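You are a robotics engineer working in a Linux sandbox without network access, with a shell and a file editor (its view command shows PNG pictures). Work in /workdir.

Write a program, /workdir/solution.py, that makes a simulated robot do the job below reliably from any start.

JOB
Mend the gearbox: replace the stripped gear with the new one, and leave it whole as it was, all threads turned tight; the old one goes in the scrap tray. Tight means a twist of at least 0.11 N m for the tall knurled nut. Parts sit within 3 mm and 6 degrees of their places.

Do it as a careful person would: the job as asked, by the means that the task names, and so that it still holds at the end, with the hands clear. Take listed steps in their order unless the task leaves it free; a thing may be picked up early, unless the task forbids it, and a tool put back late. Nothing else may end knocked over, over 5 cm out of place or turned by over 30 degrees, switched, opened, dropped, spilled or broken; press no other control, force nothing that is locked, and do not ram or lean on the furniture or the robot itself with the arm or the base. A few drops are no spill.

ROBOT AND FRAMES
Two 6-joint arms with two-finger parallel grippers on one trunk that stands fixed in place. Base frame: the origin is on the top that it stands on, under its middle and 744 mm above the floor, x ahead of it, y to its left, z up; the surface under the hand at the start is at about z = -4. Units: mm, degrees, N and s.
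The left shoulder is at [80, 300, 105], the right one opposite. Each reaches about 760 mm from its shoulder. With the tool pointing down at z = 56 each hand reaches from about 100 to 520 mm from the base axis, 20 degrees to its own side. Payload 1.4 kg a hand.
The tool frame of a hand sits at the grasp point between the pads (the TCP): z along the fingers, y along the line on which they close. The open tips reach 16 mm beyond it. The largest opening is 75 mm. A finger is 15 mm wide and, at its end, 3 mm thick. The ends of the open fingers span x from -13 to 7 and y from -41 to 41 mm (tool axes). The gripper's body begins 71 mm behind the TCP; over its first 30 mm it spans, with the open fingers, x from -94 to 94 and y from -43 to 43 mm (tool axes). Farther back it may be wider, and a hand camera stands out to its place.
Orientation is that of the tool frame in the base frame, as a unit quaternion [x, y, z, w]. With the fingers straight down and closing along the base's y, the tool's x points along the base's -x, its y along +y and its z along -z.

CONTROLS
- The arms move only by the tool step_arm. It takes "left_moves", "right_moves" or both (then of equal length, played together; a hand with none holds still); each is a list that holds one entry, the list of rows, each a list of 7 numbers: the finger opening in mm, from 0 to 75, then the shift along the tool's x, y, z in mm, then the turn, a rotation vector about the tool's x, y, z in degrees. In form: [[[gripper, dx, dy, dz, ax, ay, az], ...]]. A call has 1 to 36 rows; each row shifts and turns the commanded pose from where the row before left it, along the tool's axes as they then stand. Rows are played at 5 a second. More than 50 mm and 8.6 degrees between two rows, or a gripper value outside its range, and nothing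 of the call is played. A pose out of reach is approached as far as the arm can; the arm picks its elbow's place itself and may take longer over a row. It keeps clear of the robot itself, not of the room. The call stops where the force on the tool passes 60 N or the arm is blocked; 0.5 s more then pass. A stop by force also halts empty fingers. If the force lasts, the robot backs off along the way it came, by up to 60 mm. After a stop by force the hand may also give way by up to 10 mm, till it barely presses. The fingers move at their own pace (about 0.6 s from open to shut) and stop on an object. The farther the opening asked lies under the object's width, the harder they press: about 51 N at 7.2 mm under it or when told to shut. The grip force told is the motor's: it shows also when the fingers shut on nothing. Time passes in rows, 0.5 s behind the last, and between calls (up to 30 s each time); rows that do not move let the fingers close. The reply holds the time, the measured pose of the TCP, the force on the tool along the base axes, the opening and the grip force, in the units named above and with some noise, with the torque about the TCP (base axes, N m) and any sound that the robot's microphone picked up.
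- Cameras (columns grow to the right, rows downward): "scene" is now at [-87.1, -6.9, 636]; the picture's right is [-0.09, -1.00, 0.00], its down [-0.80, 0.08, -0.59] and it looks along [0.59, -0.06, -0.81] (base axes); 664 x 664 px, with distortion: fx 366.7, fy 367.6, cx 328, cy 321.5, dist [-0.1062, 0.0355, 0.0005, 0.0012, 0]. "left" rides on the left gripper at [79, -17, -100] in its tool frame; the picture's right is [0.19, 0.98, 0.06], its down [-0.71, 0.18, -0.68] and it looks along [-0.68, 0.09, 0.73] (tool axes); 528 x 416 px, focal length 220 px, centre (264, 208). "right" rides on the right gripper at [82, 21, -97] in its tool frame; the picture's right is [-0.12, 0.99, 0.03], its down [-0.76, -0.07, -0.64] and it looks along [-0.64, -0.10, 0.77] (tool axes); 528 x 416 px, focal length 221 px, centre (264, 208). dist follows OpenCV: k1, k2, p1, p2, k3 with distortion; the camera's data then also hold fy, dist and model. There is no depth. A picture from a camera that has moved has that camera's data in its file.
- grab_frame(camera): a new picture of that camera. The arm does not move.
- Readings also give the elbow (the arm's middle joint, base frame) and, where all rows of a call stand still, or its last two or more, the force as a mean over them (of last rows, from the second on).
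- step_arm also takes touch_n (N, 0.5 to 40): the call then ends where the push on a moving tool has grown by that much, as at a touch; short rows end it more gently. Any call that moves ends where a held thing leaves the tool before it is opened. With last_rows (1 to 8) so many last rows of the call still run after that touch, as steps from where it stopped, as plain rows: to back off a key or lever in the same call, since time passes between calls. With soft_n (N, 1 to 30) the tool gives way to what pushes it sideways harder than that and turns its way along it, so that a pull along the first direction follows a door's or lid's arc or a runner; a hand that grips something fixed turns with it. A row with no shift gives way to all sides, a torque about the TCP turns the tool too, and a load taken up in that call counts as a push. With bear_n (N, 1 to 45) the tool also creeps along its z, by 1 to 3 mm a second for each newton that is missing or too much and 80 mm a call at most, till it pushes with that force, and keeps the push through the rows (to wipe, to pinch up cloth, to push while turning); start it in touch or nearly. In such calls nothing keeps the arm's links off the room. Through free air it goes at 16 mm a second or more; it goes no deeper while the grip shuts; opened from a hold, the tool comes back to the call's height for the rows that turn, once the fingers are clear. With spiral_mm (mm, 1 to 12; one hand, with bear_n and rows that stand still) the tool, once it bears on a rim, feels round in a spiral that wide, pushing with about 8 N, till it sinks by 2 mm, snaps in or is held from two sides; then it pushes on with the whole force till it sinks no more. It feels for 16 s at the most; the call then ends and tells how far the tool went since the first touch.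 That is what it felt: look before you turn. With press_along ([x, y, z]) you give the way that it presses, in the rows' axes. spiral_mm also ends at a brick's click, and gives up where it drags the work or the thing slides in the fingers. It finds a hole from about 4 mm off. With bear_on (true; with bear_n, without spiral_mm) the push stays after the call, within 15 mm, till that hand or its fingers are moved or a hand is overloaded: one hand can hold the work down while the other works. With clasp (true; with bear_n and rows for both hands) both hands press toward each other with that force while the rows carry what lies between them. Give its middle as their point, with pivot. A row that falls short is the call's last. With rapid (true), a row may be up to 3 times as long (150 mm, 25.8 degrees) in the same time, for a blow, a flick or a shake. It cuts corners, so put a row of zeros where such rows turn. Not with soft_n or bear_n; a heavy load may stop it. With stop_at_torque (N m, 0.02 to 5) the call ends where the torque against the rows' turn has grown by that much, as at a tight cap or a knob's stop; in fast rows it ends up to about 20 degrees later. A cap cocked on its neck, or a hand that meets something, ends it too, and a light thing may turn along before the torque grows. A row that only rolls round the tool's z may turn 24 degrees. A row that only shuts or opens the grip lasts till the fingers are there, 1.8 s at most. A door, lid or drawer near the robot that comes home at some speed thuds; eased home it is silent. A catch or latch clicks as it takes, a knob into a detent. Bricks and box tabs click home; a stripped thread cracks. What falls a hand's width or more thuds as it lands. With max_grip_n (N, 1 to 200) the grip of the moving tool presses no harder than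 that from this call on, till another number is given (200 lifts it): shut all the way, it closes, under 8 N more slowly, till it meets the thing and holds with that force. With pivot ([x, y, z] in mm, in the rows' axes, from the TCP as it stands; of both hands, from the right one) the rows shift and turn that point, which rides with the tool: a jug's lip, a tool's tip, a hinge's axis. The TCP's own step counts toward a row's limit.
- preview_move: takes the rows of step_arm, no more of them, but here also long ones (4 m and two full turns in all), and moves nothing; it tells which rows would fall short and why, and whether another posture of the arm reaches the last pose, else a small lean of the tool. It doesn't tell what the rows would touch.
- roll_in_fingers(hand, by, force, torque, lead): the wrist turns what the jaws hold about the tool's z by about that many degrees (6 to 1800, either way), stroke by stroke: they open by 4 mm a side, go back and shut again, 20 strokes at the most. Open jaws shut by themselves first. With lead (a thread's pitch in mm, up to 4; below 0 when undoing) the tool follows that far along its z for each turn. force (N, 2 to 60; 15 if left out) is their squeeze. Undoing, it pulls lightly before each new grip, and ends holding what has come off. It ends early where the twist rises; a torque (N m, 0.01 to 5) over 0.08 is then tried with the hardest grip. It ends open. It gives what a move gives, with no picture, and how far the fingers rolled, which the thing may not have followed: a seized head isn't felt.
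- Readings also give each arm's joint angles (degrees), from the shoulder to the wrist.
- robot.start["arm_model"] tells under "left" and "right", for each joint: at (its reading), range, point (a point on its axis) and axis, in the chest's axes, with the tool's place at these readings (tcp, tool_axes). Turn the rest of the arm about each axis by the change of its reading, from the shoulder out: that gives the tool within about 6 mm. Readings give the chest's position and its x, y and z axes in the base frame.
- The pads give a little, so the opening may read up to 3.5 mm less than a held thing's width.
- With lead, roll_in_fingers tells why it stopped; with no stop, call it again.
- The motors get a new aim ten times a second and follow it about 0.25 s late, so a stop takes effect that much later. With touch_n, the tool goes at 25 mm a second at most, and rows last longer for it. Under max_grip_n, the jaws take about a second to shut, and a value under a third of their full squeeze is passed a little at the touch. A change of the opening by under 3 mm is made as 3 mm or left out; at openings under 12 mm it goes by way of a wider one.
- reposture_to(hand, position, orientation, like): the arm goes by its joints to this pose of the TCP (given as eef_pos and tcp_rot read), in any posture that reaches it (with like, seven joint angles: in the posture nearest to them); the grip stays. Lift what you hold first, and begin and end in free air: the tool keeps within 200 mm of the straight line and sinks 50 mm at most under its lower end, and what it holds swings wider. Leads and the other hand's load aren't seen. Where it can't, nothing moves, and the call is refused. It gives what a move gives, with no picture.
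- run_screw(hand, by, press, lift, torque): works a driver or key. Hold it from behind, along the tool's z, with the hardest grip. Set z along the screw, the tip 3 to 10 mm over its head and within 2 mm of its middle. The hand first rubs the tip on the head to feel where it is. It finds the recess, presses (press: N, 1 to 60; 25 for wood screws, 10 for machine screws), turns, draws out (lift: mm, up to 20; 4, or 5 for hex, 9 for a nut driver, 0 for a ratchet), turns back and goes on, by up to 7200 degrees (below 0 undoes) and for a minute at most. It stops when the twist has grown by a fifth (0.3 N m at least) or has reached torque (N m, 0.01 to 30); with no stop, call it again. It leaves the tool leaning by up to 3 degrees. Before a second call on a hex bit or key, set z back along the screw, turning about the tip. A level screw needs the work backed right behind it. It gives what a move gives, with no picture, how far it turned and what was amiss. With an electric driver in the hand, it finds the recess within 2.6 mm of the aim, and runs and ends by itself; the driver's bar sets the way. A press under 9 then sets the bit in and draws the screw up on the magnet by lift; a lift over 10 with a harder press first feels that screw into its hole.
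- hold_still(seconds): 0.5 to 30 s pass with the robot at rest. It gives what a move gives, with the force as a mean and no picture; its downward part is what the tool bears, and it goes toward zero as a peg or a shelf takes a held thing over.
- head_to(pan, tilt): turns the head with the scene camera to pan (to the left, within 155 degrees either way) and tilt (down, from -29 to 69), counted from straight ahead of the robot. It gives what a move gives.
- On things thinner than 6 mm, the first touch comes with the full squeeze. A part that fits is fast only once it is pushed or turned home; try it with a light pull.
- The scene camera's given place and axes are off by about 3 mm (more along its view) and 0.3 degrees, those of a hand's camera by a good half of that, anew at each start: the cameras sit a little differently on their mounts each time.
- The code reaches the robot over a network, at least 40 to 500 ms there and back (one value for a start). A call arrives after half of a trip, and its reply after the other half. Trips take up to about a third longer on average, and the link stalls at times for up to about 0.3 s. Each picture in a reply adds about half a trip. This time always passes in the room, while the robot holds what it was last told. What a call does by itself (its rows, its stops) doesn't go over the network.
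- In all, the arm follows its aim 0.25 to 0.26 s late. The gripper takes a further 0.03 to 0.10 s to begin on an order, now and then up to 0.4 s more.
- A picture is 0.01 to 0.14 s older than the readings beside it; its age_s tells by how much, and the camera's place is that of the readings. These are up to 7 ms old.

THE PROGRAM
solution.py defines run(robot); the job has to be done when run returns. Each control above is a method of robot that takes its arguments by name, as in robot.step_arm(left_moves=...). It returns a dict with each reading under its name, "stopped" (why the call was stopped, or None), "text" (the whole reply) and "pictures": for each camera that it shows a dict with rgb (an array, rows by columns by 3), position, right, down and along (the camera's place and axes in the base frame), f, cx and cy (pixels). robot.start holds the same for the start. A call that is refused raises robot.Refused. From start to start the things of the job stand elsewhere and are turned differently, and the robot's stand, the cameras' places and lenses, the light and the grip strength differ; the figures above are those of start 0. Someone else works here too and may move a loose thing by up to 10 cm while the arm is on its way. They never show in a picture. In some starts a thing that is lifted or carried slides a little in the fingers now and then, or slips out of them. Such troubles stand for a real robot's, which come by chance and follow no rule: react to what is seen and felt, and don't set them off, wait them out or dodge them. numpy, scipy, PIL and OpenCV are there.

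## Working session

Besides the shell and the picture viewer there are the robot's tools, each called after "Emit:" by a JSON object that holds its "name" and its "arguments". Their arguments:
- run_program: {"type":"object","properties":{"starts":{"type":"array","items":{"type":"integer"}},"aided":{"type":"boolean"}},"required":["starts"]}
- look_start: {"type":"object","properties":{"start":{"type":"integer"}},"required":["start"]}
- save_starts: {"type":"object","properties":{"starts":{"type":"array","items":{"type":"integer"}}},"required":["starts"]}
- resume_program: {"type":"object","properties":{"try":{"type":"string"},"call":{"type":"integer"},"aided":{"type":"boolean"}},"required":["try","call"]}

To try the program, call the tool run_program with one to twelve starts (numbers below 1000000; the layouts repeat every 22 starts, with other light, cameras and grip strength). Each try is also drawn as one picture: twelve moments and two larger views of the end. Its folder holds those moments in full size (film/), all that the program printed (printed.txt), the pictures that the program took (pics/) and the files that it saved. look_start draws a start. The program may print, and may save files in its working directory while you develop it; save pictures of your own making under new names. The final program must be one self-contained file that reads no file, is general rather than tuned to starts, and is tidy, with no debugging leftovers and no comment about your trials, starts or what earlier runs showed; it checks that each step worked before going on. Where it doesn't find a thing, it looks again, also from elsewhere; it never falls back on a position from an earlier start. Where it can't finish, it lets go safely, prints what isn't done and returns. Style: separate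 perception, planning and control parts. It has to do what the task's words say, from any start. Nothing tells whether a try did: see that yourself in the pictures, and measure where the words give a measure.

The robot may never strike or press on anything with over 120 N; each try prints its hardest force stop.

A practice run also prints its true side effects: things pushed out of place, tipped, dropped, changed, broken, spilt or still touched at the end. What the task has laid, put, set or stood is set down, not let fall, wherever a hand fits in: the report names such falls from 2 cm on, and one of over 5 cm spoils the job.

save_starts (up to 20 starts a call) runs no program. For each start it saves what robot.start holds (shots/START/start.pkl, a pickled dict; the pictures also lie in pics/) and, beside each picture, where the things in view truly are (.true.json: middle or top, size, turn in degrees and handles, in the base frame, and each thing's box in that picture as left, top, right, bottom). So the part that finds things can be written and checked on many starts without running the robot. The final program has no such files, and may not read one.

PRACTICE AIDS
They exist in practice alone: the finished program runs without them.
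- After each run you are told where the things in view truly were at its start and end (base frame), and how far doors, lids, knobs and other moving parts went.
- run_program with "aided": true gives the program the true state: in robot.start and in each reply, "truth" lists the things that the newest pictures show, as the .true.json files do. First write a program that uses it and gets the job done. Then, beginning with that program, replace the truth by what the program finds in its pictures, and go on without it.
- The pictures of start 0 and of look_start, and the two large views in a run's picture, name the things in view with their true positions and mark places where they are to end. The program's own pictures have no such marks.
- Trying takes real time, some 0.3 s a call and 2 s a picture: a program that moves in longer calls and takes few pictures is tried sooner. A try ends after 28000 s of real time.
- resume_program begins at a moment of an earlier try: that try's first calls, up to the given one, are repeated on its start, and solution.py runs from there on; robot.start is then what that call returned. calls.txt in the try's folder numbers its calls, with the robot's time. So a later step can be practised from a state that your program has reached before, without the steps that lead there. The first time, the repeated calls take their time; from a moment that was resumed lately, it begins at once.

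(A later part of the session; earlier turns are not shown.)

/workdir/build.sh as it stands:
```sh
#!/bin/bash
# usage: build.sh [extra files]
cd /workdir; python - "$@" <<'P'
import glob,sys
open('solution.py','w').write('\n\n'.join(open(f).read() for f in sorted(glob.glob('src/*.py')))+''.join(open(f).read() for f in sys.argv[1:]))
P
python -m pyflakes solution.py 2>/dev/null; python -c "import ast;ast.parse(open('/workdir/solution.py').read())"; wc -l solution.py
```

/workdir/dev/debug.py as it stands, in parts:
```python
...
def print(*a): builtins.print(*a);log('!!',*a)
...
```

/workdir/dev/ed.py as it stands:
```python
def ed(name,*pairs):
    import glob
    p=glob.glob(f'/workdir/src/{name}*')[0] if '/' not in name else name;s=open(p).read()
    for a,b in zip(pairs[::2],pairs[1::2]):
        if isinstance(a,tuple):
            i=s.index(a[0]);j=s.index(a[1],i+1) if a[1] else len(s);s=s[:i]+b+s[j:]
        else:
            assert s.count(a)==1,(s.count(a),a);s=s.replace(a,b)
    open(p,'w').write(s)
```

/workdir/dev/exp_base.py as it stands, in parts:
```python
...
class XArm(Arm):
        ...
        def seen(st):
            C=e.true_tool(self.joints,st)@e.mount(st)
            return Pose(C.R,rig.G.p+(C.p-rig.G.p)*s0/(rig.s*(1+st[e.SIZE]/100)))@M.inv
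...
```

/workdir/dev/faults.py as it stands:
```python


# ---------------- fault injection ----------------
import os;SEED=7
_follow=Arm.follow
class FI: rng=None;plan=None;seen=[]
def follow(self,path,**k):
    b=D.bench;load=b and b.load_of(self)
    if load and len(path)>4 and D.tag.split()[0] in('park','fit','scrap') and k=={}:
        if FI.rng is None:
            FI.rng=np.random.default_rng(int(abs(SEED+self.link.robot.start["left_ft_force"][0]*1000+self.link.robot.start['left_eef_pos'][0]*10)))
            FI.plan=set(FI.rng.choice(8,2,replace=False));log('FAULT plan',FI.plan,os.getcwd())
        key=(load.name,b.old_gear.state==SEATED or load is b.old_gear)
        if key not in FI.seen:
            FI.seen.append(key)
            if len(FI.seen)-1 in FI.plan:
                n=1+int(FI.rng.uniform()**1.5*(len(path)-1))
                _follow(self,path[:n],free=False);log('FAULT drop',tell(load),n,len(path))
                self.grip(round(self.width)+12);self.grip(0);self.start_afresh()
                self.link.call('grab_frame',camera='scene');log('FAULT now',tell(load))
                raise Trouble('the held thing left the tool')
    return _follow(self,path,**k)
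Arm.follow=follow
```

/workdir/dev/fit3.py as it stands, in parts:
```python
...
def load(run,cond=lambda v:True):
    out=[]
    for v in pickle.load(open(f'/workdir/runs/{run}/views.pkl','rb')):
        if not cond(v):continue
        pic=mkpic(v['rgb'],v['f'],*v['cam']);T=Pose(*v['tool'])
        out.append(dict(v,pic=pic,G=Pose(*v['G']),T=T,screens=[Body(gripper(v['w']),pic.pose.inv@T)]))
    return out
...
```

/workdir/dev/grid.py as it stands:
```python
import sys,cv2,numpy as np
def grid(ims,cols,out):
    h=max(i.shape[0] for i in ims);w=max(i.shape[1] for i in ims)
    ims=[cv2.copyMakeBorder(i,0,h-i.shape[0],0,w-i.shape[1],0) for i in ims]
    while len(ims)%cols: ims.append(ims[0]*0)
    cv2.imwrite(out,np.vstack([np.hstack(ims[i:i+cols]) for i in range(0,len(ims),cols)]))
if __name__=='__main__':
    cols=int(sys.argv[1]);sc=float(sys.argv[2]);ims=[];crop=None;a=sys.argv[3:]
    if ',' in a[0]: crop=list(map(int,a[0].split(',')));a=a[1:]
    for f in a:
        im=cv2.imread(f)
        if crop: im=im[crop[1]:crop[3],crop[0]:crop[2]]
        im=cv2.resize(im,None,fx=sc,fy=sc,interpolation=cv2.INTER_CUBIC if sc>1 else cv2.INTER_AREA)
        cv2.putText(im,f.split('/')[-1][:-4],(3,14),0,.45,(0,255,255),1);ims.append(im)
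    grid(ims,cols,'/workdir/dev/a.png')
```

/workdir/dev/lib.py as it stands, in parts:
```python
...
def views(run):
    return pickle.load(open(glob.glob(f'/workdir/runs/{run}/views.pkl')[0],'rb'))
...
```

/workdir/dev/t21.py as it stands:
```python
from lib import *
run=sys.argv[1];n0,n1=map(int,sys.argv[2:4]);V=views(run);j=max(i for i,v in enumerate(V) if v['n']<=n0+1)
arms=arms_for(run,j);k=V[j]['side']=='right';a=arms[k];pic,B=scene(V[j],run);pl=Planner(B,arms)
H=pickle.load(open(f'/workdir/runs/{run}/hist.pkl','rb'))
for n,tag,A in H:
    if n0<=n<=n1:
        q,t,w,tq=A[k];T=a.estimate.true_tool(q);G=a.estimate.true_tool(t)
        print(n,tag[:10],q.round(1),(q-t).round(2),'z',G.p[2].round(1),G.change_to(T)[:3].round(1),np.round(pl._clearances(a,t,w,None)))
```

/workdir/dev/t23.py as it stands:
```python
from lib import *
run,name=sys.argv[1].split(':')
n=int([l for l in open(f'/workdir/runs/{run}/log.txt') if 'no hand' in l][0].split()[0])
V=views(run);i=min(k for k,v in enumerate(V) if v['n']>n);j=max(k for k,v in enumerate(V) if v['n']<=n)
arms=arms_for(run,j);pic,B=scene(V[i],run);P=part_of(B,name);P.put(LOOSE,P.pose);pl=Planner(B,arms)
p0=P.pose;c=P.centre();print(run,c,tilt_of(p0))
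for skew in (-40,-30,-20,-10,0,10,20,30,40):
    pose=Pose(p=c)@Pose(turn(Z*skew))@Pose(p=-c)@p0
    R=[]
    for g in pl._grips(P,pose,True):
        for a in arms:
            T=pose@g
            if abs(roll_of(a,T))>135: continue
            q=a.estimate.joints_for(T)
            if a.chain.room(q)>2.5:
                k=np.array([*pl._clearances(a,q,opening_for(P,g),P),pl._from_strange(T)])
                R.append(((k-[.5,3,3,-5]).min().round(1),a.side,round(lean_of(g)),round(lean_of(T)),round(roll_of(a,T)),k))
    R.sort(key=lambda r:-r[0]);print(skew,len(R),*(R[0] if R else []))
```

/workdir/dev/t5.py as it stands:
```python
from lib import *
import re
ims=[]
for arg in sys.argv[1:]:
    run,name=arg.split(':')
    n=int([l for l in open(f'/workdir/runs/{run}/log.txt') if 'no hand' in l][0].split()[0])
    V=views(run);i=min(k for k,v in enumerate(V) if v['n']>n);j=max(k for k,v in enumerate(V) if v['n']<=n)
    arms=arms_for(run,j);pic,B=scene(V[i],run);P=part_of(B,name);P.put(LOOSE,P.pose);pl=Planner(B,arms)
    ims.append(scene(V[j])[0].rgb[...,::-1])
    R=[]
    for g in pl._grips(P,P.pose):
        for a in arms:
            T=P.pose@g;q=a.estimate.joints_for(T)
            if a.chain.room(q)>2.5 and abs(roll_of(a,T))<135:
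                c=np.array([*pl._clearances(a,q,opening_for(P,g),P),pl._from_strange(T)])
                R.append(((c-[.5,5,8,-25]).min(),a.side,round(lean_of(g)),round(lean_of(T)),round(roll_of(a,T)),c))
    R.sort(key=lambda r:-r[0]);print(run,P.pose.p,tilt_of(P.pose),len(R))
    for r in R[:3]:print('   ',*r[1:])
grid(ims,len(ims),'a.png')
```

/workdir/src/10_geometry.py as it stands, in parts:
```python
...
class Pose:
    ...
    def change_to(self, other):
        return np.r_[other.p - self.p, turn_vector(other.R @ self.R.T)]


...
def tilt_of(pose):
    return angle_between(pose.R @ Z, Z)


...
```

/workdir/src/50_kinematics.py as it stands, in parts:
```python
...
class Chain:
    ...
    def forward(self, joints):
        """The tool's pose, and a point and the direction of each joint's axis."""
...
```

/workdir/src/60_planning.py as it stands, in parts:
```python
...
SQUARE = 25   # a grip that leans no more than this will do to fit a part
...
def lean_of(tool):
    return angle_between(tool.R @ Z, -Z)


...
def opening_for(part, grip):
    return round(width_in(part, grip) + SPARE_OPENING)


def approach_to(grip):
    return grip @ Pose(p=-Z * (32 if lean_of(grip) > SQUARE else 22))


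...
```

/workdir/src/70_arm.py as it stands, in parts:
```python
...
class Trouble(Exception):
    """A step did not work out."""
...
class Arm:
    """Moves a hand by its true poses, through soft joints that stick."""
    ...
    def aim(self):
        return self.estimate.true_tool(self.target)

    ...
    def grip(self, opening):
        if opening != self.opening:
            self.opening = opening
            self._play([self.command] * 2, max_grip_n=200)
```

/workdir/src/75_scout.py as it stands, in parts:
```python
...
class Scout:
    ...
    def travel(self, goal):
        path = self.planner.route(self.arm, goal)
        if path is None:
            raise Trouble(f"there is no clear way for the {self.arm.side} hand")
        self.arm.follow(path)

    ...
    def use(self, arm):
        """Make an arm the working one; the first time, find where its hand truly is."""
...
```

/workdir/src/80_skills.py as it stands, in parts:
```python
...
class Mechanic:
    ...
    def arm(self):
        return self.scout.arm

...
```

```bash
cd /workdir/dev && cat > t26.py <<'E'
# where parts truly were over time (changes only), with the call's tag
from lib import *
for arg in sys.argv[1:]:
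    run,key=arg.split(':');V=views(run);seen=[];print('==',run)
    for v in V:
        for t in v['truth']:
            if key in t['name'] and 'centre' in t and t['centre'][2]<25:
                c=np.array(t['centre'])
                old=[s for s in seen if np.linalg.norm(s[0]-c)<3]
                if old: old[0][2]=(v['n'],v['tag'])
                else: seen.append([c,(v['n'],v['tag']),None,t.get('tilt')])
    for s in seen:print('  ',*s)
E
python t26.py 036_start128:nut 036_start129:lid 036_start131:nut 036_start135:nut 036_start136:nut
```

```text
== 036_start128
   [197. 117.  11.] (115, 'confirm outer nut') (461, 'confirm inner nut') 0
   [137.  88.  11.] (189, 'confirm inner nut') (308, 'confirm inner nut') 0
   [230. 177.  11.] (467, 'confirm outer nut') (505, 'confirm outer nut') 0
== 036_start129
   [125.  75.  22.] (185, 'check_hold lid') None 1
   [128.  75.   7.] (195, 'confirm lid') (270, 'confirm new gear') 0
   [ 77. 106.   7.] (274, 'confirm lid') (324, 'confirm lid') 0
== 036_start131
   [192. -55.  21.] (101, 'check_hold outer nut') None 1
   [192. -55.   4.] (112, 'confirm outer nut') (476, 'confirm inner nut') 0
   [222.   6.  22.] (180, 'check_hold inner nut') None 1
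   [221.   3.   4.] (191, 'confirm inner nut') (311, 'confirm inner nut') 0
   [171.  39.   4.] (480, 'confirm outer nut') (519, 'confirm outer nut') 0
== 036_start135
   [213. -57.  22.] (101, 'check_hold outer nut') None 1
   [213. -59.   6.] (112, 'confirm outer nut') (638, 'confirm outer nut') 0
   [152. -73.  20.] (173, 'check_hold inner nut') None 1
   [155. -74.   6.] (184, 'confirm inner nut') (387, 'confirm lid') 0
   [ 183. -126.    0.] (393, 'confirm inner nut') (436, 'confirm inner nut') 90
   [144. -18.  22.] (450, 'check_hold inner nut') None 21
   [144. -21.   6.] (470, 'look_round ') (494, 'confirm inner nut') 0
== 036_start136
   [264. -19.   8.] (120, 'confirm outer nut') (521, 'confirm inner nut') 0
   [234.  41.   8.] (209, 'confirm inner nut') (334, 'confirm inner nut') 0
   [241.  59.   8.] (525, 'confirm outer nut') (563, 'confirm outer nut') 0
```

```bash
cd /workdir/dev && awk '$1>=384 && $1<=403' ../runs/036_start135/log.txt | cut -c1-150; python t21.py 036_start135 386 394; python - <<'E'
from lib import *
V=views('036_start135');ims=[cv2.imdecode(v['rgb'],1)[...,::-1] for v in V if v['n'] in (387,393)]
grid(ims,2,'a.png')
E
```

```text
 386  502s   _let_go lid loose [ 0.3 -0.1 81.6] tilt 0 | true-est [0.8 1.3 0.4] tilt 0 w 24.6 
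 387  502s    look 34 right fix [-0.3 -0.2  0.5  0.  -0.   0. ] s 0.967 drift [-1.5  0.8  0.4]
 387  502s      sight lid 198 0.85 True [ 0.8 -0.4  0.1 -0.2  0.   0.2]
 387  502s   confirm lid moved [ 0.8 -0.4  0.1 -0.2  0.   0.2] 
 387  502s  fit inner nut
 387  502s   find inner nut loose [ 102.4 -159.7   13.7] tilt 0 | true-est [-0.1  0.4  0.3] tilt 0 
 387  502s    find inner nut loose [ 102.4 -159.7   13.7] tilt 0 | true-est [-0.1  0.4  0.3] tilt 0 
 391  502s    grasp right lean 8 world 8 roll -2 at [150.3 -73.6  -4.5] 
 393  507s     look 35 right NOFIX [-0.  0.  0.  0.  0. -0.] s 0.967 drift [-0.2  0.4 -0.2]
 393  507s       sight inner nut 107 0.04 False [ 1.1 -0.2  0.  -0.   0.  -0. ]
 399  511s      look 36 right NOFIX [-0.  -0.  -0.1 -0.   0.   0. ] s 0.967 drift [-0.1  0.1  0. ]
 401  513s      look 37 right NOFIX [-0. -0. -0. -0.  0. -0.] s 0.967 drift [-0.4  0.3  0.1]
 403  515s      look 38 right fix [-1.   0.1 -0.4  0.1  0.  -0.2] s 0.967 drift [-0.1 -0.2 -0.2]
 403  515s     look_round [150.3 -73.6  28.7] 3 
 403  515s       sight inner nut 107 0.00 False [0. 0. 0. 0. 0. 0.]
 403  515s       sight inner nut 106 0.01 False [-0.1 -0.4 -0.1  0.  -0.   0. ]
 403  515s       sight inner nut 107 0.00 False [0. 0. 0. 0. 0. 0.]
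 403  515s       sight inner nut 107 0.00 False [0. 0. 0. 0. 0. 0.]
 403  515s       sight inner nut 106 0.01 False [-0. -0. -0.  0. -0.  0.]
 403  515s       sight inner nut 107 0.00 False [0. 0. 0. 0. 0. 0.]
 403  515s  !! Trouble: the inner nut isn't where it should be.
 403  515s  recover
386 _let_go li [ 55.5  35.4  58.2  79.6  83.  -38.1] [-0.09 -0.44  0.59 -0.45  0.03 -0.08] z 120.1 [ 0.5 -0.6  0.5] [15. 40. 40.]
387 confirm li [ 55.5  35.4  58.2  79.6  83.  -38.1] [-0.09 -0.44  0.59 -0.45  0.03 -0.08] z 120.1 [ 0.5 -0.6  0.5] [15. 40. 40.]
388 grasp inne [ 55.7  35.3  58.2  79.6  83.1 -37.9] [ 0.14 -0.52  0.63 -0.45  0.04  0.07] z 120.1 [-1.   0.2  0.9] [15. 40. 40.]
389 grasp inne [ 55.7  35.3  58.2  79.6  83.1 -37.9] [ 0.14 -0.52  0.63 -0.45  0.04  0.07] z 120.1 [-1.   0.2  0.9] [15. 40. 40.]
390 grasp inne [ 55.7  35.3  58.2  79.6  83.1 -37.9] [ 0.14 -0.52  0.63 -0.45  0.04  0.07] z 120.1 [-1.   0.2  0.9] [15. 40. 40.]
391 grasp inne [ 55.7  35.3  58.2  79.6  83.1 -37.9] [ 0.14 -0.52  0.63 -0.45  0.04  0.07] z 120.1 [-1.   0.2  0.9] [15. 40. 40.]
392 take inner [ 66.5  14.5 107.2  66.1  88.3   2.5] [ 0.06 -0.01 -0.21  0.27  0.1   0.09] z 50.6 [-0.  0.  1.] [14. 20. 34.]
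393 confirm in [ 66.5  14.5 107.2  66.1  88.3   2.5] [ 0.06 -0.01 -0.21  0.27  0.1   0.09] z 50.6 [-0.  0.  1.] [14. 20. 34.]
394 look_round [ 66.6  14.7 107.1  66.2  88.3   2.6] [ 0.11  0.11 -0.3   0.32  0.08  0.21] z 50.6 [-0.3  0.4  0.8] [14. 20. 34.]
```

View /workdir/dev/a.png

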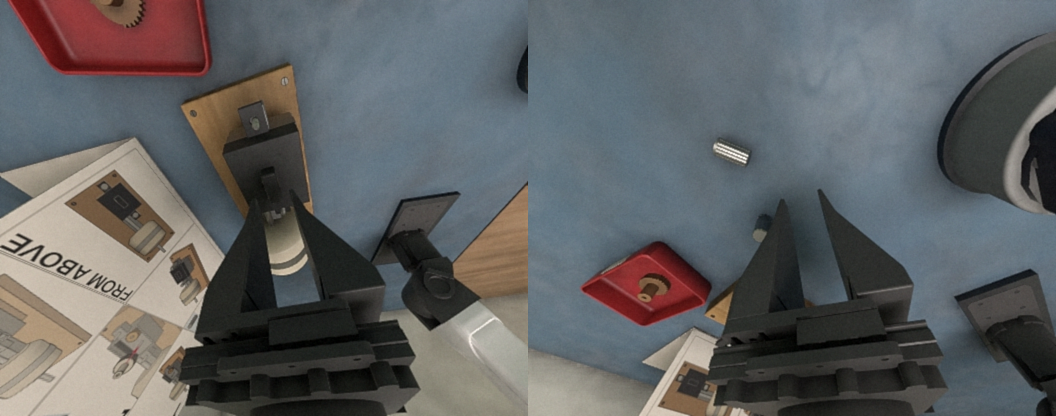

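```bash
cd /workdir && ./build.sh dev/debug.py dev/faults.py
```

```text
2393 solution.py
```

Emit:
{"name": "run_program", "arguments": {"starts": [137,138,139,140,141,142,143,144,145,146,147,148], "aided": true}}

```text
start 137: the program ran to its end; ended at 1129 s after 1000 calls; force stops 0; side effects: none; picture: runs/037_start137/film.png
truly, at the start (base frame, mm): new gear middle [225.0, 32.0, 11.0], turned 131.0 degrees; gearbox lid middle [274.0, 107.0, 77.0], turned -91.0 degrees; tall knurled nut middle [275.0, 151.0, 81.0], turned 70.0 degrees; tall knurled nut middle [273.0, 62.0, 80.0], turned -91.0 degrees; scrap top [359.0, -94.0, 3.0], turned -88.0 degrees; gearbox leaflet middle [567.0, 239.0, 131.0], turned -95.0 degrees; scrap tray middle [359.0, -94.0, 13.0], turned -88.0 degrees
truly, at the end (base frame, mm): gearbox lid middle [274.0, 107.0, 77.0], turned -91.0 degrees; tall knurled nut middle [275.0, 151.0, 80.0], turned 131.0 degrees; tall knurled nut middle [273.0, 62.0, 80.0], turned 92.0 degrees; stripped gear middle [362.0, -98.0, 15.0], turned -10.0 degrees; scrap top [359.0, -94.0, 3.0], turned -88.0 degrees; scrap tray middle [359.0, -94.0, 13.0], turned -88.0 degrees; gearbox leaflet middle [567.0, 239.0, 131.0], turned -95.0 degrees
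Trouble: the held thing left the tool.
Trouble: the held thing left the tool.
Trouble: the left hand stopped: stopped in row 6 (left hand): the held thing left the tool; the commanded pose is now the measured one.
The inner nut is tight, at 0.36 N m.
The outer nut is tight, at 0.27 N m.
The gearbox is mended.

start 138: the program ran to its end; ended at 1017 s after 772 calls; force stops 1, the hardest at 65 N; side effects: none; picture: runs/037_start138/film.png
truly, at the start (base frame, mm): new gear middle [240.0, -34.0, 8.0], turned 72.0 degrees; gearbox lid middle [321.0, 46.0, 77.0], turned -87.0 degrees; tall knurled nut middle [319.0, 92.0, 80.0], turned -87.0 degrees; tall knurled nut middle [323.0, 0.0, 80.0], turned 19.0 degrees; scrap top [427.0, -179.0, 0.0], turned -93.0 degrees; scrap tray middle [427.0, -179.0, 9.0], turned -93.0 degrees; gearbox leaflet middle [577.0, 192.0, 131.0], turned -91.0 degrees
truly, at the end (base frame, mm): gearbox lid middle [321.0, 47.0, 77.0], turned -88.0 degrees; tall knurled nut middle [319.0, 92.0, 80.0], turned -100.0 degrees; tall knurled nut middle [323.0, 0.0, 80.0], turned -142.0 degrees; stripped gear middle [429.0, -178.0, 12.0], turned -113.0 degrees; scrap top [427.0, -179.0, 0.0], turned -93.0 degrees; scrap tray middle [427.0, -179.0, 9.0], turned -93.0 degrees; gearbox leaflet middle [577.0, 192.0, 131.0], turned -91.0 degrees
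Trouble: the held thing left the tool.
Trouble: the held thing left the tool.
Trouble: the left hand stopped: stopped in row 1 (left hand): the force on the tool passed its limit at 65 N (the readings are from after the stop); the commanded pose is now the measured one.
The inner nut is tight, at 0.43 N m.
The outer nut is tight, at 0.38 N m.
The gearbox is mended.

start 139: the program ran to its end; ended at 1036 s after 693 calls; force stops 0; side effects: none; picture: runs/037_start139/film.png
truly, at the start (base frame, mm): new gear middle [367.0, 88.0, 5.0], turned 80.0 degrees; gearbox lid middle [269.0, 116.0, 76.0], turned -91.0 degrees; tall knurled nut middle [270.0, 163.0, 79.0], turned -91.0 degrees; tall knurled nut middle [267.0, 68.0, 79.0], turned -91.0 degrees; scrap top [369.0, -94.0, -3.0], turned -91.0 degrees; scrap tray middle [369.0, -94.0, 6.0], turned -91.0 degrees; gearbox leaflet middle [557.0, 73.0, 127.0], turned -98.0 degrees
truly, at the end (base frame, mm): new gear middle [447.0, 136.0, 6.0], turned 179.0 degrees; gearbox lid middle [137.0, 59.0, 8.0], turned -62.0 degrees; tall knurled nut middle [111.0, -76.0, 7.0], turned 106.0 degrees; tall knurled nut middle [255.0, -17.0, 7.0], turned 22.0 degrees; stripped gear middle [352.0, -129.0, 8.0], turned 170.0 degrees; scrap top [369.0, -94.0, -3.0], turned -91.0 degrees; scrap tray middle [369.0, -94.0, 6.0], turned -91.0 degrees; gearbox leaflet middle [557.0, 73.0, 127.0], turned -98.0 degrees
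Trouble: the held thing left the tool.
Trouble: the held thing left the tool.
Trouble: no hand gets at the new gear.
Trouble: no hand gets at the new gear.
Trouble: no hand gets at the new gear.
Trouble: no hand gets at the new gear.
Trouble: no hand gets at the new gear.
Trouble: no hand gets at the new gear.
Trouble: no hand gets at the new gear.
Not done: fit the new gear, fit the lid, screw on the inner nut, screw on the outer nut.

start 140: the program ran to its end; ended at 1520 s after 1176 calls; force stops 0; side effects: none; picture: runs/037_start140/film.png
truly, at the start (base frame, mm): new gear middle [172.0, -117.0, 2.0], turned -82.0 degrees; gearbox lid middle [255.0, 15.0, 72.0], turned -94.0 degrees; tall knurled nut middle [258.0, 62.0, 75.0], turned -94.0 degrees; tall knurled nut middle [251.0, -31.0, 76.0], turned -153.0 degrees; scrap top [290.0, -179.0, -6.0], turned 18.0 degrees; scrap tray middle [290.0, -179.0, 4.0], turned 18.0 degrees; gearbox leaflet middle [522.0, -49.0, 118.0], turned -103.0 degrees
truly, at the end (base frame, mm): gearbox lid middle [254.0, 15.0, 72.0], turned -94.0 degrees; tall knurled nut middle [258.0, 62.0, 75.0], turned -114.0 degrees; tall knurled nut middle [251.0, -31.0, 75.0], turned -153.0 degrees; stripped gear middle [291.0, -176.0, 6.0], turned -81.0 degrees; scrap top [290.0, -179.0, -6.0], turned 18.0 degrees; scrap tray middle [290.0, -179.0, 4.0], turned 18.0 degrees; gearbox leaflet middle [522.0, -49.0, 118.0], turned -103.0 degrees
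Trouble: the held thing left the tool.
Trouble: the right hand stopped: stopped in row 25 (right hand): the held thing left the tool; the commanded pose is now the measured one.
Trouble: the held thing left the tool.
The inner nut is tight, at 0.21 N m.
The outer nut is tight, at 0.25 N m.
The gearbox is mended.

start 141: the program ran to its end; ended at 1378 s after 899 calls; force stops 0; side effects: none; picture: runs/037_start141/film.png
truly, at the start (base frame, mm): new gear middle [225.0, -4.0, 8.0], turned 69.0 degrees; gearbox lid middle [310.0, 70.0, 75.0], turned -96.0 degrees; tall knurled nut middle [315.0, 115.0, 78.0], turned 63.0 degrees; tall knurled nut middle [305.0, 25.0, 78.0], turned -96.0 degrees; scrap top [339.0, -98.0, 0.0], turned 87.0 degrees; scrap tray middle [339.0, -98.0, 10.0], turned 87.0 degrees; gearbox leaflet middle [567.0, 15.0, 134.0], turned -92.0 degrees
truly, at the end (base frame, mm): gearbox lid middle [310.0, 71.0, 75.0], turned -96.0 degrees; tall knurled nut middle [315.0, 115.0, 78.0], turned -75.0 degrees; tall knurled nut middle [305.0, 25.0, 78.0], turned 123.0 degrees; stripped gear middle [343.0, -101.0, 11.0], turned -90.0 degrees; scrap top [339.0, -98.0, 0.0], turned 87.0 degrees; scrap tray middle [339.0, -98.0, 10.0], turned 87.0 degrees
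Trouble: the held thing left the tool.
Trouble: the held thing left the tool.
The inner nut is tight, at 0.37 N m.
The outer nut is tight, at 0.39 N m.
The gearbox is mended.

start 142: the program ran to its end; ended at 843 s after 710 calls; force stops 1, the hardest at 62 N; side effects: none; picture: runs/037_start142/film.png
truly, at the start (base frame, mm): new gear middle [17.0, 136.0, 9.0], turned 69.0 degrees; gearbox lid middle [252.0, 134.0, 76.0], turned -85.0 degrees; tall knurled nut middle [248.0, 178.0, 79.0], turned -85.0 degrees; tall knurled nut middle [255.0, 89.0, 80.0], turned 108.0 degrees; scrap top [326.0, -26.0, 2.0], turned -100.0 degrees; gearbox leaflet middle [575.0, 90.0, 136.0], turned -87.0 degrees; scrap tray middle [326.0, -26.0, 12.0], turned -100.0 degrees
truly, at the end (base frame, mm): gearbox lid middle [251.0, 134.0, 76.0], turned -85.0 degrees; tall knurled nut middle [248.0, 178.0, 79.0], turned 10.0 degrees; tall knurled nut middle [255.0, 89.0, 79.0], turned -39.0 degrees; stripped gear middle [329.0, -26.0, 13.0], turned -100.0 degrees; scrap top [326.0, -26.0, 2.0], turned -100.0 degrees; scrap tray middle [326.0, -26.0, 12.0], turned -100.0 degrees; gearbox leaflet middle [575.0, 90.0, 136.0], turned -87.0 degrees
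Trouble: the held thing left the tool.
Trouble: the left hand stopped: stopped in row 1 (left hand): the force on the tool passed its limit at 62 N (the readings are from after the stop); the commanded pose is now the measured one.
Trouble: the held thing left the tool.
The inner nut is tight, at 0.24 N m.
The outer nut is tight, at 0.40 N m.
The gearbox is mended.

start 143: the program ran to its end; ended at 1464 s after 959 calls; force stops 0; side effects: none; picture: runs/037_start143/film.png
truly, at the start (base frame, mm): new gear middle [209.0, 88.0, 10.0], turned 0.0 degrees; gearbox lid middle [332.0, 87.0, 79.0], turned -94.0 degrees; tall knurled nut middle [335.0, 134.0, 82.0], turned -94.0 degrees; tall knurled nut middle [329.0, 41.0, 84.0], turned 109.0 degrees; scrap top [330.0, -128.0, 2.0], turned -133.0 degrees; scrap tray middle [330.0, -128.0, 12.0], turned -133.0 degrees; gearbox leaflet middle [604.0, -26.0, 135.0], turned -88.0 degrees
truly, at the end (base frame, mm): gearbox lid middle [332.0, 88.0, 79.0], turned -94.0 degrees; tall knurled nut middle [335.0, 134.0, 82.0], turned -25.0 degrees; tall knurled nut middle [329.0, 41.0, 82.0], turned -83.0 degrees; stripped gear middle [329.0, -131.0, 14.0], turned -12.0 degrees; scrap top [330.0, -128.0, 2.0], turned -133.0 degrees; scrap tray middle [330.0, -128.0, 12.0], turned -133.0 degrees
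Trouble: the held thing left the tool.
Trouble: the held thing left the tool.
Trouble: the left hand fell short of its aim.
The inner nut is tight, at 0.24 N m.
The outer nut is tight, at 0.21 N m.
The gearbox is mended.

start 144: the program ran to its end; ended at 1104 s after 779 calls; force stops 0; side effects: none; picture: runs/037_start144/film.png
truly, at the start (base frame, mm): new gear middle [155.0, -85.0, 7.0], turned -167.0 degrees; gearbox lid middle [321.0, 111.0, 75.0], turned -89.0 degrees; tall knurled nut middle [320.0, 157.0, 78.0], turned -89.0 degrees; tall knurled nut middle [321.0, 66.0, 78.0], turned 13.0 degrees; scrap top [418.0, -108.0, -1.0], turned -88.0 degrees; scrap tray middle [418.0, -108.0, 9.0], turned -88.0 degrees; gearbox leaflet middle [601.0, 163.0, 122.0], turned -84.0 degrees
truly, at the end (base frame, mm): gearbox lid middle [321.0, 111.0, 75.0], turned -90.0 degrees; tall knurled nut middle [320.0, 157.0, 78.0], turned 176.0 degrees; tall knurled nut middle [321.0, 66.0, 78.0], turned 12.0 degrees; stripped gear middle [416.0, -110.0, 11.0], turned -133.0 degrees; scrap top [418.0, -108.0, -1.0], turned -88.0 degrees; scrap tray middle [418.0, -108.0, 9.0], turned -88.0 degrees; gearbox leaflet middle [601.0, 163.0, 122.0], turned -84.0 degrees
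Trouble: the held thing left the tool.
Trouble: the held thing left the tool.
The inner nut is tight, at 0.27 N m.
The outer nut is tight, at 0.27 N m.
The gearbox is mended.

start 145: the program ran to its end; ended at 1188 s after 998 calls; force stops 0; side effects: none; picture: runs/037_start145/film.png
truly, at the start (base frame, mm): new gear middle [134.0, 24.0, 3.0], turned -22.0 degrees; gearbox lid middle [295.0, 27.0, 75.0], turned -87.0 degrees; tall knurled nut middle [293.0, 74.0, 79.0], turned 7.0 degrees; tall knurled nut middle [298.0, -21.0, 78.0], turned 174.0 degrees; scrap top [379.0, -154.0, -5.0], turned -70.0 degrees; scrap tray middle [379.0, -154.0, 4.0], turned -70.0 degrees; gearbox leaflet middle [612.0, -4.0, 122.0], turned -84.0 degrees
truly, at the end (base frame, mm): gearbox lid middle [295.0, 26.0, 75.0], turned -87.0 degrees; tall knurled nut middle [293.0, 74.0, 78.0], turned 104.0 degrees; tall knurled nut middle [298.0, -21.0, 78.0], turned 80.0 degrees; stripped gear middle [378.0, -154.0, 7.0], turned -60.0 degrees; scrap top [379.0, -154.0, -5.0], turned -70.0 degrees; scrap tray middle [379.0, -154.0, 4.0], turned -70.0 degrees
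Trouble: the held thing left the tool.
The inner nut is tight, at 0.38 N m.
Trouble: the held thing left the tool.
The outer nut is tight, at 0.28 N m.
The gearbox is mended.

start 146: the program ran to its end; ended at 815 s after 675 calls; force stops 0; side effects: none; picture: runs/037_start146/film.png
truly, at the start (base frame, mm): new gear middle [103.0, -8.0, 7.0], turned 141.0 degrees; gearbox lid middle [212.0, 54.0, 76.0], turned -96.0 degrees; tall knurled nut middle [217.0, 99.0, 80.0], turned -14.0 degrees; tall knurled nut middle [208.0, 8.0, 80.0], turned 177.0 degrees; scrap top [271.0, -84.0, -1.0], turned 92.0 degrees; scrap tray middle [271.0, -84.0, 9.0], turned 92.0 degrees; gearbox leaflet middle [458.0, -70.0, 119.0], turned -98.0 degrees
truly, at the end (base frame, mm): gearbox lid middle [212.0, 54.0, 76.0], turned -96.0 degrees; tall knurled nut middle [217.0, 99.0, 79.0], turned -166.0 degrees; tall knurled nut middle [208.0, 8.0, 79.0], turned -68.0 degrees; stripped gear middle [272.0, -85.0, 11.0], turned -58.0 degrees; scrap top [271.0, -84.0, -1.0], turned 92.0 degrees; scrap tray middle [271.0, -84.0, 9.0], turned 92.0 degrees; gearbox leaflet middle [458.0, -70.0, 119.0], turned -98.0 degrees
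Trouble: the held thing left the tool.
The inner nut is tight, at 0.45 N m.
Trouble: the held thing left the tool.
The outer nut is tight, at 0.40 N m.
The gearbox is mended.

start 147: the program ran to its end; ended at 1156 s after 803 calls; force stops 0; side effects: none; picture: runs/037_start147/film.png
truly, at the start (base frame, mm): new gear middle [167.0, -6.0, 8.0], turned -28.0 degrees; gearbox lid middle [232.0, 113.0, 80.0], turned -85.0 degrees; tall knurled nut middle [228.0, 161.0, 82.0], turned -85.0 degrees; tall knurled nut middle [237.0, 66.0, 82.0], turned -85.0 degrees; scrap top [305.0, -20.0, 0.0], turned -82.0 degrees; gearbox leaflet middle [507.0, 102.0, 125.0], turned -93.0 degrees; scrap tray middle [305.0, -20.0, 9.0], turned -82.0 degrees
truly, at the end (base frame, mm): gearbox lid middle [232.0, 114.0, 79.0], turned 95.0 degrees; tall knurled nut middle [228.0, 161.0, 82.0], turned -143.0 degrees; tall knurled nut middle [237.0, 66.0, 82.0], turned -158.0 degrees; stripped gear middle [305.0, -19.0, 12.0], turned -157.0 degrees; scrap top [305.0, -20.0, 0.0], turned -82.0 degrees; gearbox leaflet middle [507.0, 102.0, 125.0], turned -93.0 degrees; scrap tray middle [305.0, -20.0, 9.0], turned -82.0 degrees
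Trouble: the held thing left the tool.
Trouble: the held thing left the tool.
The inner nut is tight, at 0.34 N m.
The outer nut is tight, at 0.25 N m.
The gearbox is mended.

start 148: the program ran to its end; ended at 1056 s after 795 calls; force stops 0; side effects: none; picture: runs/037_start148/film.png
truly, at the start (base frame, mm): new gear middle [180.0, 75.0, 6.0], turned -126.0 degrees; gearbox lid middle [267.0, 126.0, 78.0], turned -85.0 degrees; tall knurled nut middle [262.0, 174.0, 81.0], turned 38.0 degrees; tall knurled nut middle [271.0, 79.0, 81.0], turned -85.0 degrees; scrap top [272.0, -48.0, -2.0], turned -98.0 degrees; gearbox leaflet middle [537.0, 199.0, 118.0], turned -93.0 degrees; scrap tray middle [272.0, -48.0, 8.0], turned -98.0 degrees
truly, at the end (base frame, mm): gearbox lid middle [267.0, 127.0, 78.0], turned -85.0 degrees; tall knurled nut middle [262.0, 174.0, 81.0], turned -133.0 degrees; tall knurled nut middle [271.0, 79.0, 81.0], turned -74.0 degrees; stripped gear middle [272.0, -50.0, 10.0], turned -177.0 degrees; scrap top [272.0, -48.0, -2.0], turned -98.0 degrees; gearbox leaflet middle [537.0, 199.0, 118.0], turned -93.0 degrees; scrap tray middle [272.0, -48.0, 8.0], turned -98.0 degrees
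Trouble: the held thing left the tool.
Trouble: the held thing left the tool.
The inner nut is tight, at 0.25 N m.
The outer nut is tight, at 0.34 N m.
The gearbox is mended.
```

```bash
cd /workdir/dev && for s in 138 142; do echo == $s; grep -v " look \|sight" ../runs/037_start$s/log.txt | grep -B12 -A4 "Trouble.*force" | cut -c1-150; n=$(grep "Trouble.*force" ../runs/037_start$s/log.txt | awk '{print $1}'); python t21.py 037_start$s $((n-6)) $((n+2)); done
```

```text
== 138
 385  525s  !! Trouble: the held thing left the tool.
 385  525s  recover
 388  529s  fit inner nut
 400  546s    look_round [264.3  29.4   5. ] 3 
 415  566s     look_round [261.7  31.8  11.1] 5 cpu 1.8
 415  566s    _measure inner nut loose [ 12.4 -59.3   7.3] tilt 90 | true-est [0.5 0.5 0.7] tilt 90 cpu 2.2
 415  566s   find inner nut loose [ 12.4 -59.3   7.3] tilt 90 | true-est [0.5 0.5 0.7] tilt 90 cpu 7.5
 415  566s    find inner nut loose [ 12.4 -59.3   7.3] tilt 90 | true-est [0.5 0.5 0.7] tilt 90 
 416  566s    grasp left lean 63 world 27 roll -47 at [263.7  44.6   2.3] 
 418  572s    confirm inner nut moved [ 0.7 -0.4  0.  -0.   0.   0.2] 
 425  581s      > stops so far: 1, the hardest at 65 N
 425  581s      > stopped in row 1 (left hand): the force on the tool passed its limit at 65 N (the readings are from after the stop); the commanded p
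 425  581s  !! Trouble: the left hand stopped: stopped in row 1 (left hand): the force on the tool passed its limit at 65 N (the readings are from aft
 425  581s  recover
 426  582s     > stops so far: 1, the hardest at 65 N
 427  583s     > stops so far: 1, the hardest at 65 N
 428  584s     > stops so far: 1, the hardest at 65 N
419 take inner [ 68.4  42.8  62.5  87.9 112.1 -31.4] [ 0.63 -3.99 -2.85  1.82  7.96  0.26] z 41.8 [19.7 -4.3 43.2] [12. 29.  1.]
420 take inner [ 68.5  42.7  63.6  87.5 111.9 -33.6] [ 1.84 -5.18 -4.68  3.64  8.15 -0.8 ] z 24.2 [ 16.2 -11.6  57.8] [ 4. 15. 19.]
421 take inner [ 68.5  43.3  63.8  87.3 111.8 -33.5] [ 1.86 -4.63 -4.46  3.38  8.11 -0.68] z 24.2 [ 15.8 -11.6  53.5] [ 4. 15. 19.]
422 take inner [ 68.6  43.3  64.   87.2 111.8 -33.6] [ 1.89 -4.55 -4.24  3.28  8.07 -0.87] z 24.2 [ 15.6 -11.3  52.3] [ 4. 15. 19.]
423 take inner [ 68.6  43.4  64.1  87.1 111.6 -33.6] [ 1.94 -4.45 -4.15  3.19  7.92 -0.83] z 24.2 [ 14.9 -11.5  51.1] [ 4. 15. 19.]
424 take inner [ 68.7  43.5  64.3  86.9 111.5 -33.6] [ 2.05 -4.4  -3.99  3.07  7.74 -0.8 ] z 24.2 [ 13.8 -11.7  49.9] [ 4. 15. 19.]
425 take inner [ 69.2  42.7  63.6  88.3 115.6 -33.7] [ 2.5  -5.14 -4.62  4.44 11.84 -0.92] z 24.2 [21.  -9.6 64.4] [ 4. 15. 19.]
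426 recover  [ 68.9  42.5  63.6  88.  115.  -33.7] [-0.24 -0.21  0.01 -0.31 -0.59  0.02] z 88.6 [ 0.1 -0.3 -0.3] [ 2. 40.  3.]
427 recover  [ 69.3  37.9  66.9  85.  114.2 -32.1] [-0.64  0.82  0.93 -1.1  -2.97  0.49] z 113.6 [ -3.9   0.3 -14. ] [20. 40. 12.]
== 142
 242  328s  !! Trouble: the held thing left the tool.
 242  328s  recover
 245  332s  fit new gear
 257  346s    look_round [196.3 125.1   5. ] 3 
 266  356s     look_round [193.  125.4  18. ] 3 
 266  356s    _measure new gear loose [  7.4 -66.8  11.9] tilt 0 | true-est [-0.5  0.3 -0.9] tilt 0 cpu 1.3
 266  356s   find new gear loose [  7.4 -66.8  11.9] tilt 0 | true-est [-0.5  0.3 -0.9] tilt 0 cpu 6.6
 266  356s    find new gear loose [  7.4 -66.8  11.9] tilt 0 | true-est [-0.5  0.3 -0.9] tilt 0 
 268  356s    grasp left lean 0 world 0 roll -24 at [192.7 125.3  -4.2] 
 270  359s    confirm new gear moved [ 0.3  0.1  0.  -0.   0.  -0. ] 
 276  365s      > stops so far: 1, the hardest at 62 N
 276  365s      > stopped in row 1 (left hand): the force on the tool passed its limit at 62 N (the readings are from after the stop); the commanded p
 276  365s  !! Trouble: the left hand stopped: stopped in row 1 (left hand): the force on the tool passed its limit at 62 N (the readings are from aft
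 276  365s  recover
 277  365s     > stops so far: 1, the hardest at 62 N
 278  367s     > stops so far: 1, the hardest at 62 N
 279  368s     > stops so far: 1, the hardest at 62 N
270 confirm ne [ 59.3  -2.1 117.3  63.4  92.3 -19.7] [ 0.44 -3.25 -3.65  5.12  0.79  0.71] z 44.9 [ 0.4 -0.5 28.2] [-5. 37. 37.]
271 take new g [ 58.4  -1.7 117.5  61.5  97.3 -20.8] [-0.54 -2.84 -3.45  3.15  5.82 -0.4 ] z 44.9 [20.3  3.8 27.1] [10. 37. 37.]
272 take new g [ 58.5  -1.3 118.2  61.1  97.9 -20.9] [-0.25 -3.33 -4.29  5.04  6.36 -0.38] z 34.9 [19.6  5.6 33.1] [ 6. 27. 37.]
273 take new g [ 58.9  -1.2 118.1  61.1  97.7 -20.8] [-0.16 -3.16 -4.33  5.06  6.22 -0.27] z 35.0 [18.9  5.  32.6] [ 6. 27. 37.]
274 take new g [ 59.1  -1.  118.2  61.1  97.9 -20.6] [ 0.04 -3.   -4.32  5.09  6.41 -0.13] z 35.0 [18.5  5.1 32. ] [ 6. 27. 37.]
275 take new g [ 59.1  -1.1 118.3  61.   97.8 -20.5] [ 0.22 -3.1  -4.21  4.94  6.33 -0.03] z 35.0 [17.7  4.4 31.9] [ 6. 27. 37.]
276 take new g [ 59.1  -1.7 117.7  63.2 100.1 -20.8] [ 0.37 -3.66 -4.82  7.15  8.64 -0.25] z 35.0 [20.  12.4 38.9] [ 5. 27. 37.]
277 recover  [ 59.1  -1.7 117.6  62.2  98.9 -20.8] [-0.06 -0.02 -0.07 -0.96 -1.22 -0.06] z 73.9 [-0.4 -5.3 -1.1] [ 3. 40. 40.]
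278 recover  [ 59.1  -2.2 113.7  66.7  98.7 -20.6] [-0.13  0.42  0.91 -2.32 -1.48  0.18] z 98.9 [-0.6 -6.4 -7.3] [22. 40. 39.]
```

```bash
cd /workdir/dev && python t21.py 037_start138 416 419; cat > t27.py <<'E'
from lib import *
import collections
big=[];allm=[]
for f in sorted(glob.glob('/workdir/runs/0*/hist.pkl')):
    run=f.split('/')[-2]
    if not any(run.startswith(p) for p in sys.argv[1:]): continue
    st=int(run.split('start')[1]);s=pickle.load(open(f'/workdir/shots/{st%22}/start.pkl','rb'))
    arms=[Arm(None,side,s) for side in('left','right')]
    H=pickle.load(open(f,'rb'));last=[None,None]
    for n,tag,A in H:
        for k in (0,1):
            q,t,w,tq=A[k]
            if last[k] is not None and np.allclose(last[k],t,atol=.02): continue
            last[k]=t
            d=arms[k].chain.forward(t)[0].change_to(arms[k].chain.forward(q)[0]);m=np.linalg.norm(d[:3])
            if tag.split()[:1] in (['lower'],['unscrew'],['tighten']): continue
            allm.append(m)
            if m>9: big.append((run,n,tag,k,d.round(0)))
print(np.percentile(allm,[50,90,99,99.9]))
seen=collections.Counter()
for b in big:
    seen[b[0]]+=1
    if b[1]>4: print(*b)
print([np.linalg.norm(b[4][:3]).round() for b in big if b[1]<=4])
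E
python t27.py 029 030 036 037 | cut -c1-150 | tail -70
```

```text
416 grasp inne [ 63.7  14.6 104.2  58.3  89.2 -90.8] [-0.14  0.18 -0.25  0.44 -0.23  0.  ] z 46.8 [-0.2  0.7 -0.1] [14. 24. 40.]
417 take inner [ 68.9  41.3  64.5  87.9 107.7 -27.6] [ 1.17 -5.55 -0.84  1.79  3.58  4.06] z 40.5 [ 0.6 -1.8 40.6] [ 0. 28.  1.]
418 confirm in [ 68.9  41.3  64.5  87.9 107.7 -27.6] [ 1.17 -5.55 -0.84  1.79  3.58  4.06] z 40.5 [ 0.6 -1.8 40.6] [ 0. 28.  1.]
419 take inner [ 68.4  42.8  62.5  87.9 112.1 -31.4] [ 0.63 -3.99 -2.85  1.82  7.96  0.26] z 40.5 [19.9 -4.4 43.1] [11. 28.  1.]
029_start26 590  0 [ -3. -24.  -6.   1.   1. -12.]
030_start24 329 park lid 1 [-1. -2. 62.  0.  0. -0.]
030_start24 546 take lid 0 [  2.   0. 116.  -0.   1.   0.]
030_start24 575 find lid 0 [-18. -73. -11.   3.  -1.  -8.]
030_start24 726 take lid 0 [ 57.  13. 136. -26.  34.  45.]
030_start24 760 find lid 0 [ -57. -125.  -28.   13.    2.  -61.]
030_start24 822 find lid 0 [ -51. -117.  -27.   12.    2.  -57.]
030_start24 883 find lid 0 [ -56. -125.  -27.   13.    2.  -61.]
030_start24 942 find lid 0 [ -71. -135.  -29.   15.    1.  -64.]
030_start24 1005 find lid 0 [ -72. -136.  -30.   16.    1.  -65.]
030_start24 1065 find lid 0 [ -70. -136.  -31.   15.    1.  -64.]
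030_start24 1151 take lid 0 [ 1.  1. 45.  1. -0. -2.]
030_start24 1181 find lid 0 [ -4. -34.  -5.   1.  -0.  -4.]
030_start24 1271 take lid 0 [-12.   9. 116.  10.  18.   4.]
030_start24 1300 find lid 0 [-27. -91. -19.   4.  -1.  -9.]
030_start24 1456 take lid 0 [ 0.  1. 43.  0.  0. -1.]
030_start24 1483 find lid 0 [ -6. -49.  -7.   1.  -0.  -6.]
030_start24 1626 take lid 0 [ 25.   7. 109.  -6.  22.  21.]
030_start24 1653 find lid 0 [-36. -91. -19.   9.  -0. -49.]
030_start24 1744 take lid 0 [ 1.  1. 43.  0. -0. -1.]
030_start24 1775 find lid 0 [ -1. -24.  -6.   0.   1.  -1.]
030_start24 1866 take lid 0 [ 3.  2. 44.  1. -1. -1.]
030_start24 1898 find lid 0 [ -2. -13.  -4.   0.   1.  -1.]
030_start24 1958 find lid 0 [ -70. -133.  -34.   15.    2.  -65.]
030_start24 2050 take lid 0 [ 2.  2. 44.  1. -0. -1.]
030_start24 2080 find lid 0 [ -1. -12.  -5.  -0.   1.  -0.]
030_start24 2177 take lid 0 [ 1.  1. 46.  0. -0. -0.]
030_start24 2208 find lid 0 [ -0. -13.  -4.  -0.   1.  -0.]
030_start24 2295 take lid 0 [ 25.   5. 112.  -6.  22.  21.]
030_start24 2323 find lid 0 [ -28. -105.  -27.   16.    5.  -54.]
030_start24 2388 find lid 0 [ -6. -63. -10.   5.   2. -34.]
030_start28 335 take inner nut 0 [  9. -13. 127. -22.  18.  16.]
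030_start28 339 take inner nut 0 [13. 20. 35.  6. -6.  1.]
030_start28 346 recover  0 [-2. -1. -9. -1.  2.  1.]
030_start28 393 recover  0 [ -2.  -1. -10.  -1.   2.   1.]
030_start28 394 find inner nut 0 [-32. -46. -26.   2.   0. -22.]
030_start28 428 take inner nut 0 [-8. -8. -0. -2.  1. -0.]
030_start28 442 find inner nut 0 [-35. -77. -11.   6.  -1. -37.]
030_start28 474 take inner nut 0 [-6. -9. -4. -2.  2. -0.]
030_start28 485 find inner nut 0 [-37. -77. -10.   6.   0. -38.]
030_start28 516 take inner nut 0 [-7. -8. -3. -2.  2. -0.]
030_start28 524 find inner nut 0 [-48. -93. -14.   7.  -0. -46.]
030_start28 554 take inner nut 0 [-7. -8. -2. -2.  2.  0.]
030_start28 561 take inner nut 0 [-5. -2.  8. -0.  0. -0.]
030_start28 565 find inner nut 0 [-47. -95. -12.   6.  -1. -46.]
030_start28 599 take inner nut 0 [ 2. -9. 25. -1. -3. -3.]
030_start28 602 take inner nut 0 [-4.  9. 39.  3. -2.  1.]
030_start28 604  0 [-40. -81. -32.   2.   1. -35.]
030_start36 147 take outer nut 0 [-1.  0. 18. -0. -1. -0.]
030_start36 149 recover  0 [  1.  -0. -11.   0.  -0.  -0.]
030_start36 151 find outer nut 0 [ 1. -2. -9.  0. -0.  0.]
036_start129 314 take lid 1 [-29. -82.  57.   5.  -3.   0.]
036_start129 355 take inner nut 1 [-67.   1.   1.  -3.  -9.  -0.]
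037_start137 501 park inner nut 0 [ 38.  90.  67. -28.  15.  59.]
037_start138 417 take inner nut 0 [ 0. -2. 42. -4. -6.  2.]
037_start138 420 take inner nut 0 [ 16. -11.  59.  -3.  -9.  -5.]
037_start138 427 recover  0 [ -4.   0. -14.  -1.   3.   2.]
037_start138 431 take inner nut 0 [-10.  -3. -13.  -2.   4.   2.]
037_start140 293 park outer nut 1 [-1.  1. 61. -0.  0.  0.]
037_start140 305 find outer nut 1 [-12.  55. -20. -12.   4.  43.]
037_start142 269 take new gear 0 [ 0. -0. 28. -1. -2.  0.]
037_start142 272 take new gear 0 [19.  6. 34.  1. -7. -0.]
037_start142 273 take new gear 0 [19.  5. 33.  1. -7. -0.]
037_start142 275 take new gear 0 [17.  5. 32.  1. -7. -0.]
037_start142 276 take new gear 0 [20. 13. 40.  3. -8. -1.]
037_start142 278 recover  0 [-1. -6. -7. -2.  1.  0.]
037_start142 283 take new gear 0 [ -5. -10.  -6.  -2.   2.  -0.]
037_start143 488 take inner nut 0 [-0.  2. 10. -0.  0.  0.]
037_start147 271 take lid 0 [ 0. -0. 11. -0.  0.  0.]
[]
```

```bash
cd /workdir/dev && python - <<'E'
from ed import ed
ed('70','''            self.rests += 1
            miss = self.chain.forward(self.target)[0].change_to(self.read)
''','''            miss = self.chain.forward(self.target)[0].change_to(self.read)
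            if miss[2] > 9:
                raise Trouble(f"something holds the {self.side} hand up")
            self.rests += 1
''')
ed('80','''    def take(self, part, target=None, rise=0.0):
''','''    def _approach(self, arm, part, grip):
        self.scout.use(arm)
        arm.grip(opening_for(part, grip))
        goal = part.pose @ approach_to(grip)
        if np.linalg.norm(arm.aim.change_to(goal)) > 5:
            self.scout.travel(goal)

    def take(self, part, target=None, rise=0.0):
''','''        fallen, approach = lean_of(grip) > SQUARE, approach_to(grip)
        part.tried.append((tilt_of(part.pose), arm, part.pose @ grip))
        self.scout.travel(part.pose @ approach)
''','''        fallen = lean_of(grip) > SQUARE
        part.tried.append((tilt_of(part.pose), arm, part.pose @ grip))
        self._approach(arm, part, grip)
''','''            if np.linalg.norm(arm.aim.change_to(part.pose @ approach)) > 5:
                self.scout.use(arm)
                self.scout.travel(part.pose @ approach)
        arm.grip(opening_for(part, grip))
''','''            self._approach(arm, part, grip)
''')
E
python t23.py "037_start139:new gear" | sed -n '1p;6p'; python t5.py "037_start139:new gear"; grep "FAULT" ../runs/037_start139/log.txt | cut -c1-150
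```

```text
037_start139 [441.   145.1   13.43] 122.93346104118656
0 86 -10.5 left 151 29 -39 [ 11.68  -7.54  40.   -15.  ]
037_start139 [438.96 147.9   15.67] 122.93346104118656 16
    left 150 27 -32 [ 16.28  -7.01  40.   -33.14]
    left 147 24 -32 [ 16.47  -2.82  40.   -37.11]
    left 144 21 -32 [ 16.66   0.44  40.   -40.8 ]
 120  201s    FAULT plan {np.int64(1), np.int64(4)} /workdir/runs/037_start139
 226  385s    FAULT drop inner nut held [-14.3 -12.5 122.9] tilt 0 | true-est [1.2 0.6 3.1] tilt 0 3 18
 229  388s    FAULT now inner nut held [-13.8 -12.  123.4] tilt 0 | true-est [ -34.   -74.5 -115.4] tilt 90
 459  695s   FAULT drop new gear held [15.5 86.5 92. ] tilt 1 | true-est [ 1.7 -1.9 -1. ] tilt 1 5 12
 462  698s   FAULT now new gear held [15.7 86.3 91.2] tilt 1 | true-est [-39.2  91.6 -78.2] tilt 123
```

View /workdir/dev/a.png

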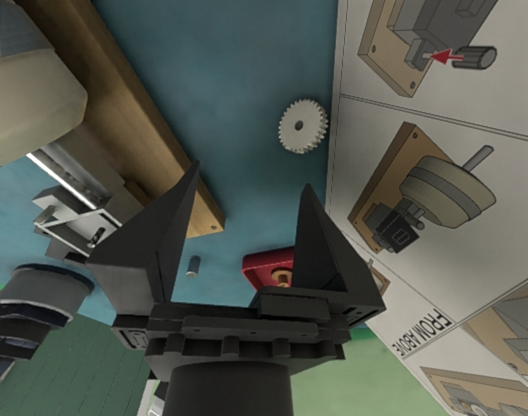

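```bash
cd /workdir && cp -r src bak/src38 && ./build.sh dev/debug.py dev/faults.py; for r in 025 026 031 036; do echo $r $(grep -l "left the tool" runs/${r}_*/printed.txt | wc -l); done
```

```text
2399 solution.py
025 1
026 0
031 2
036 0
```

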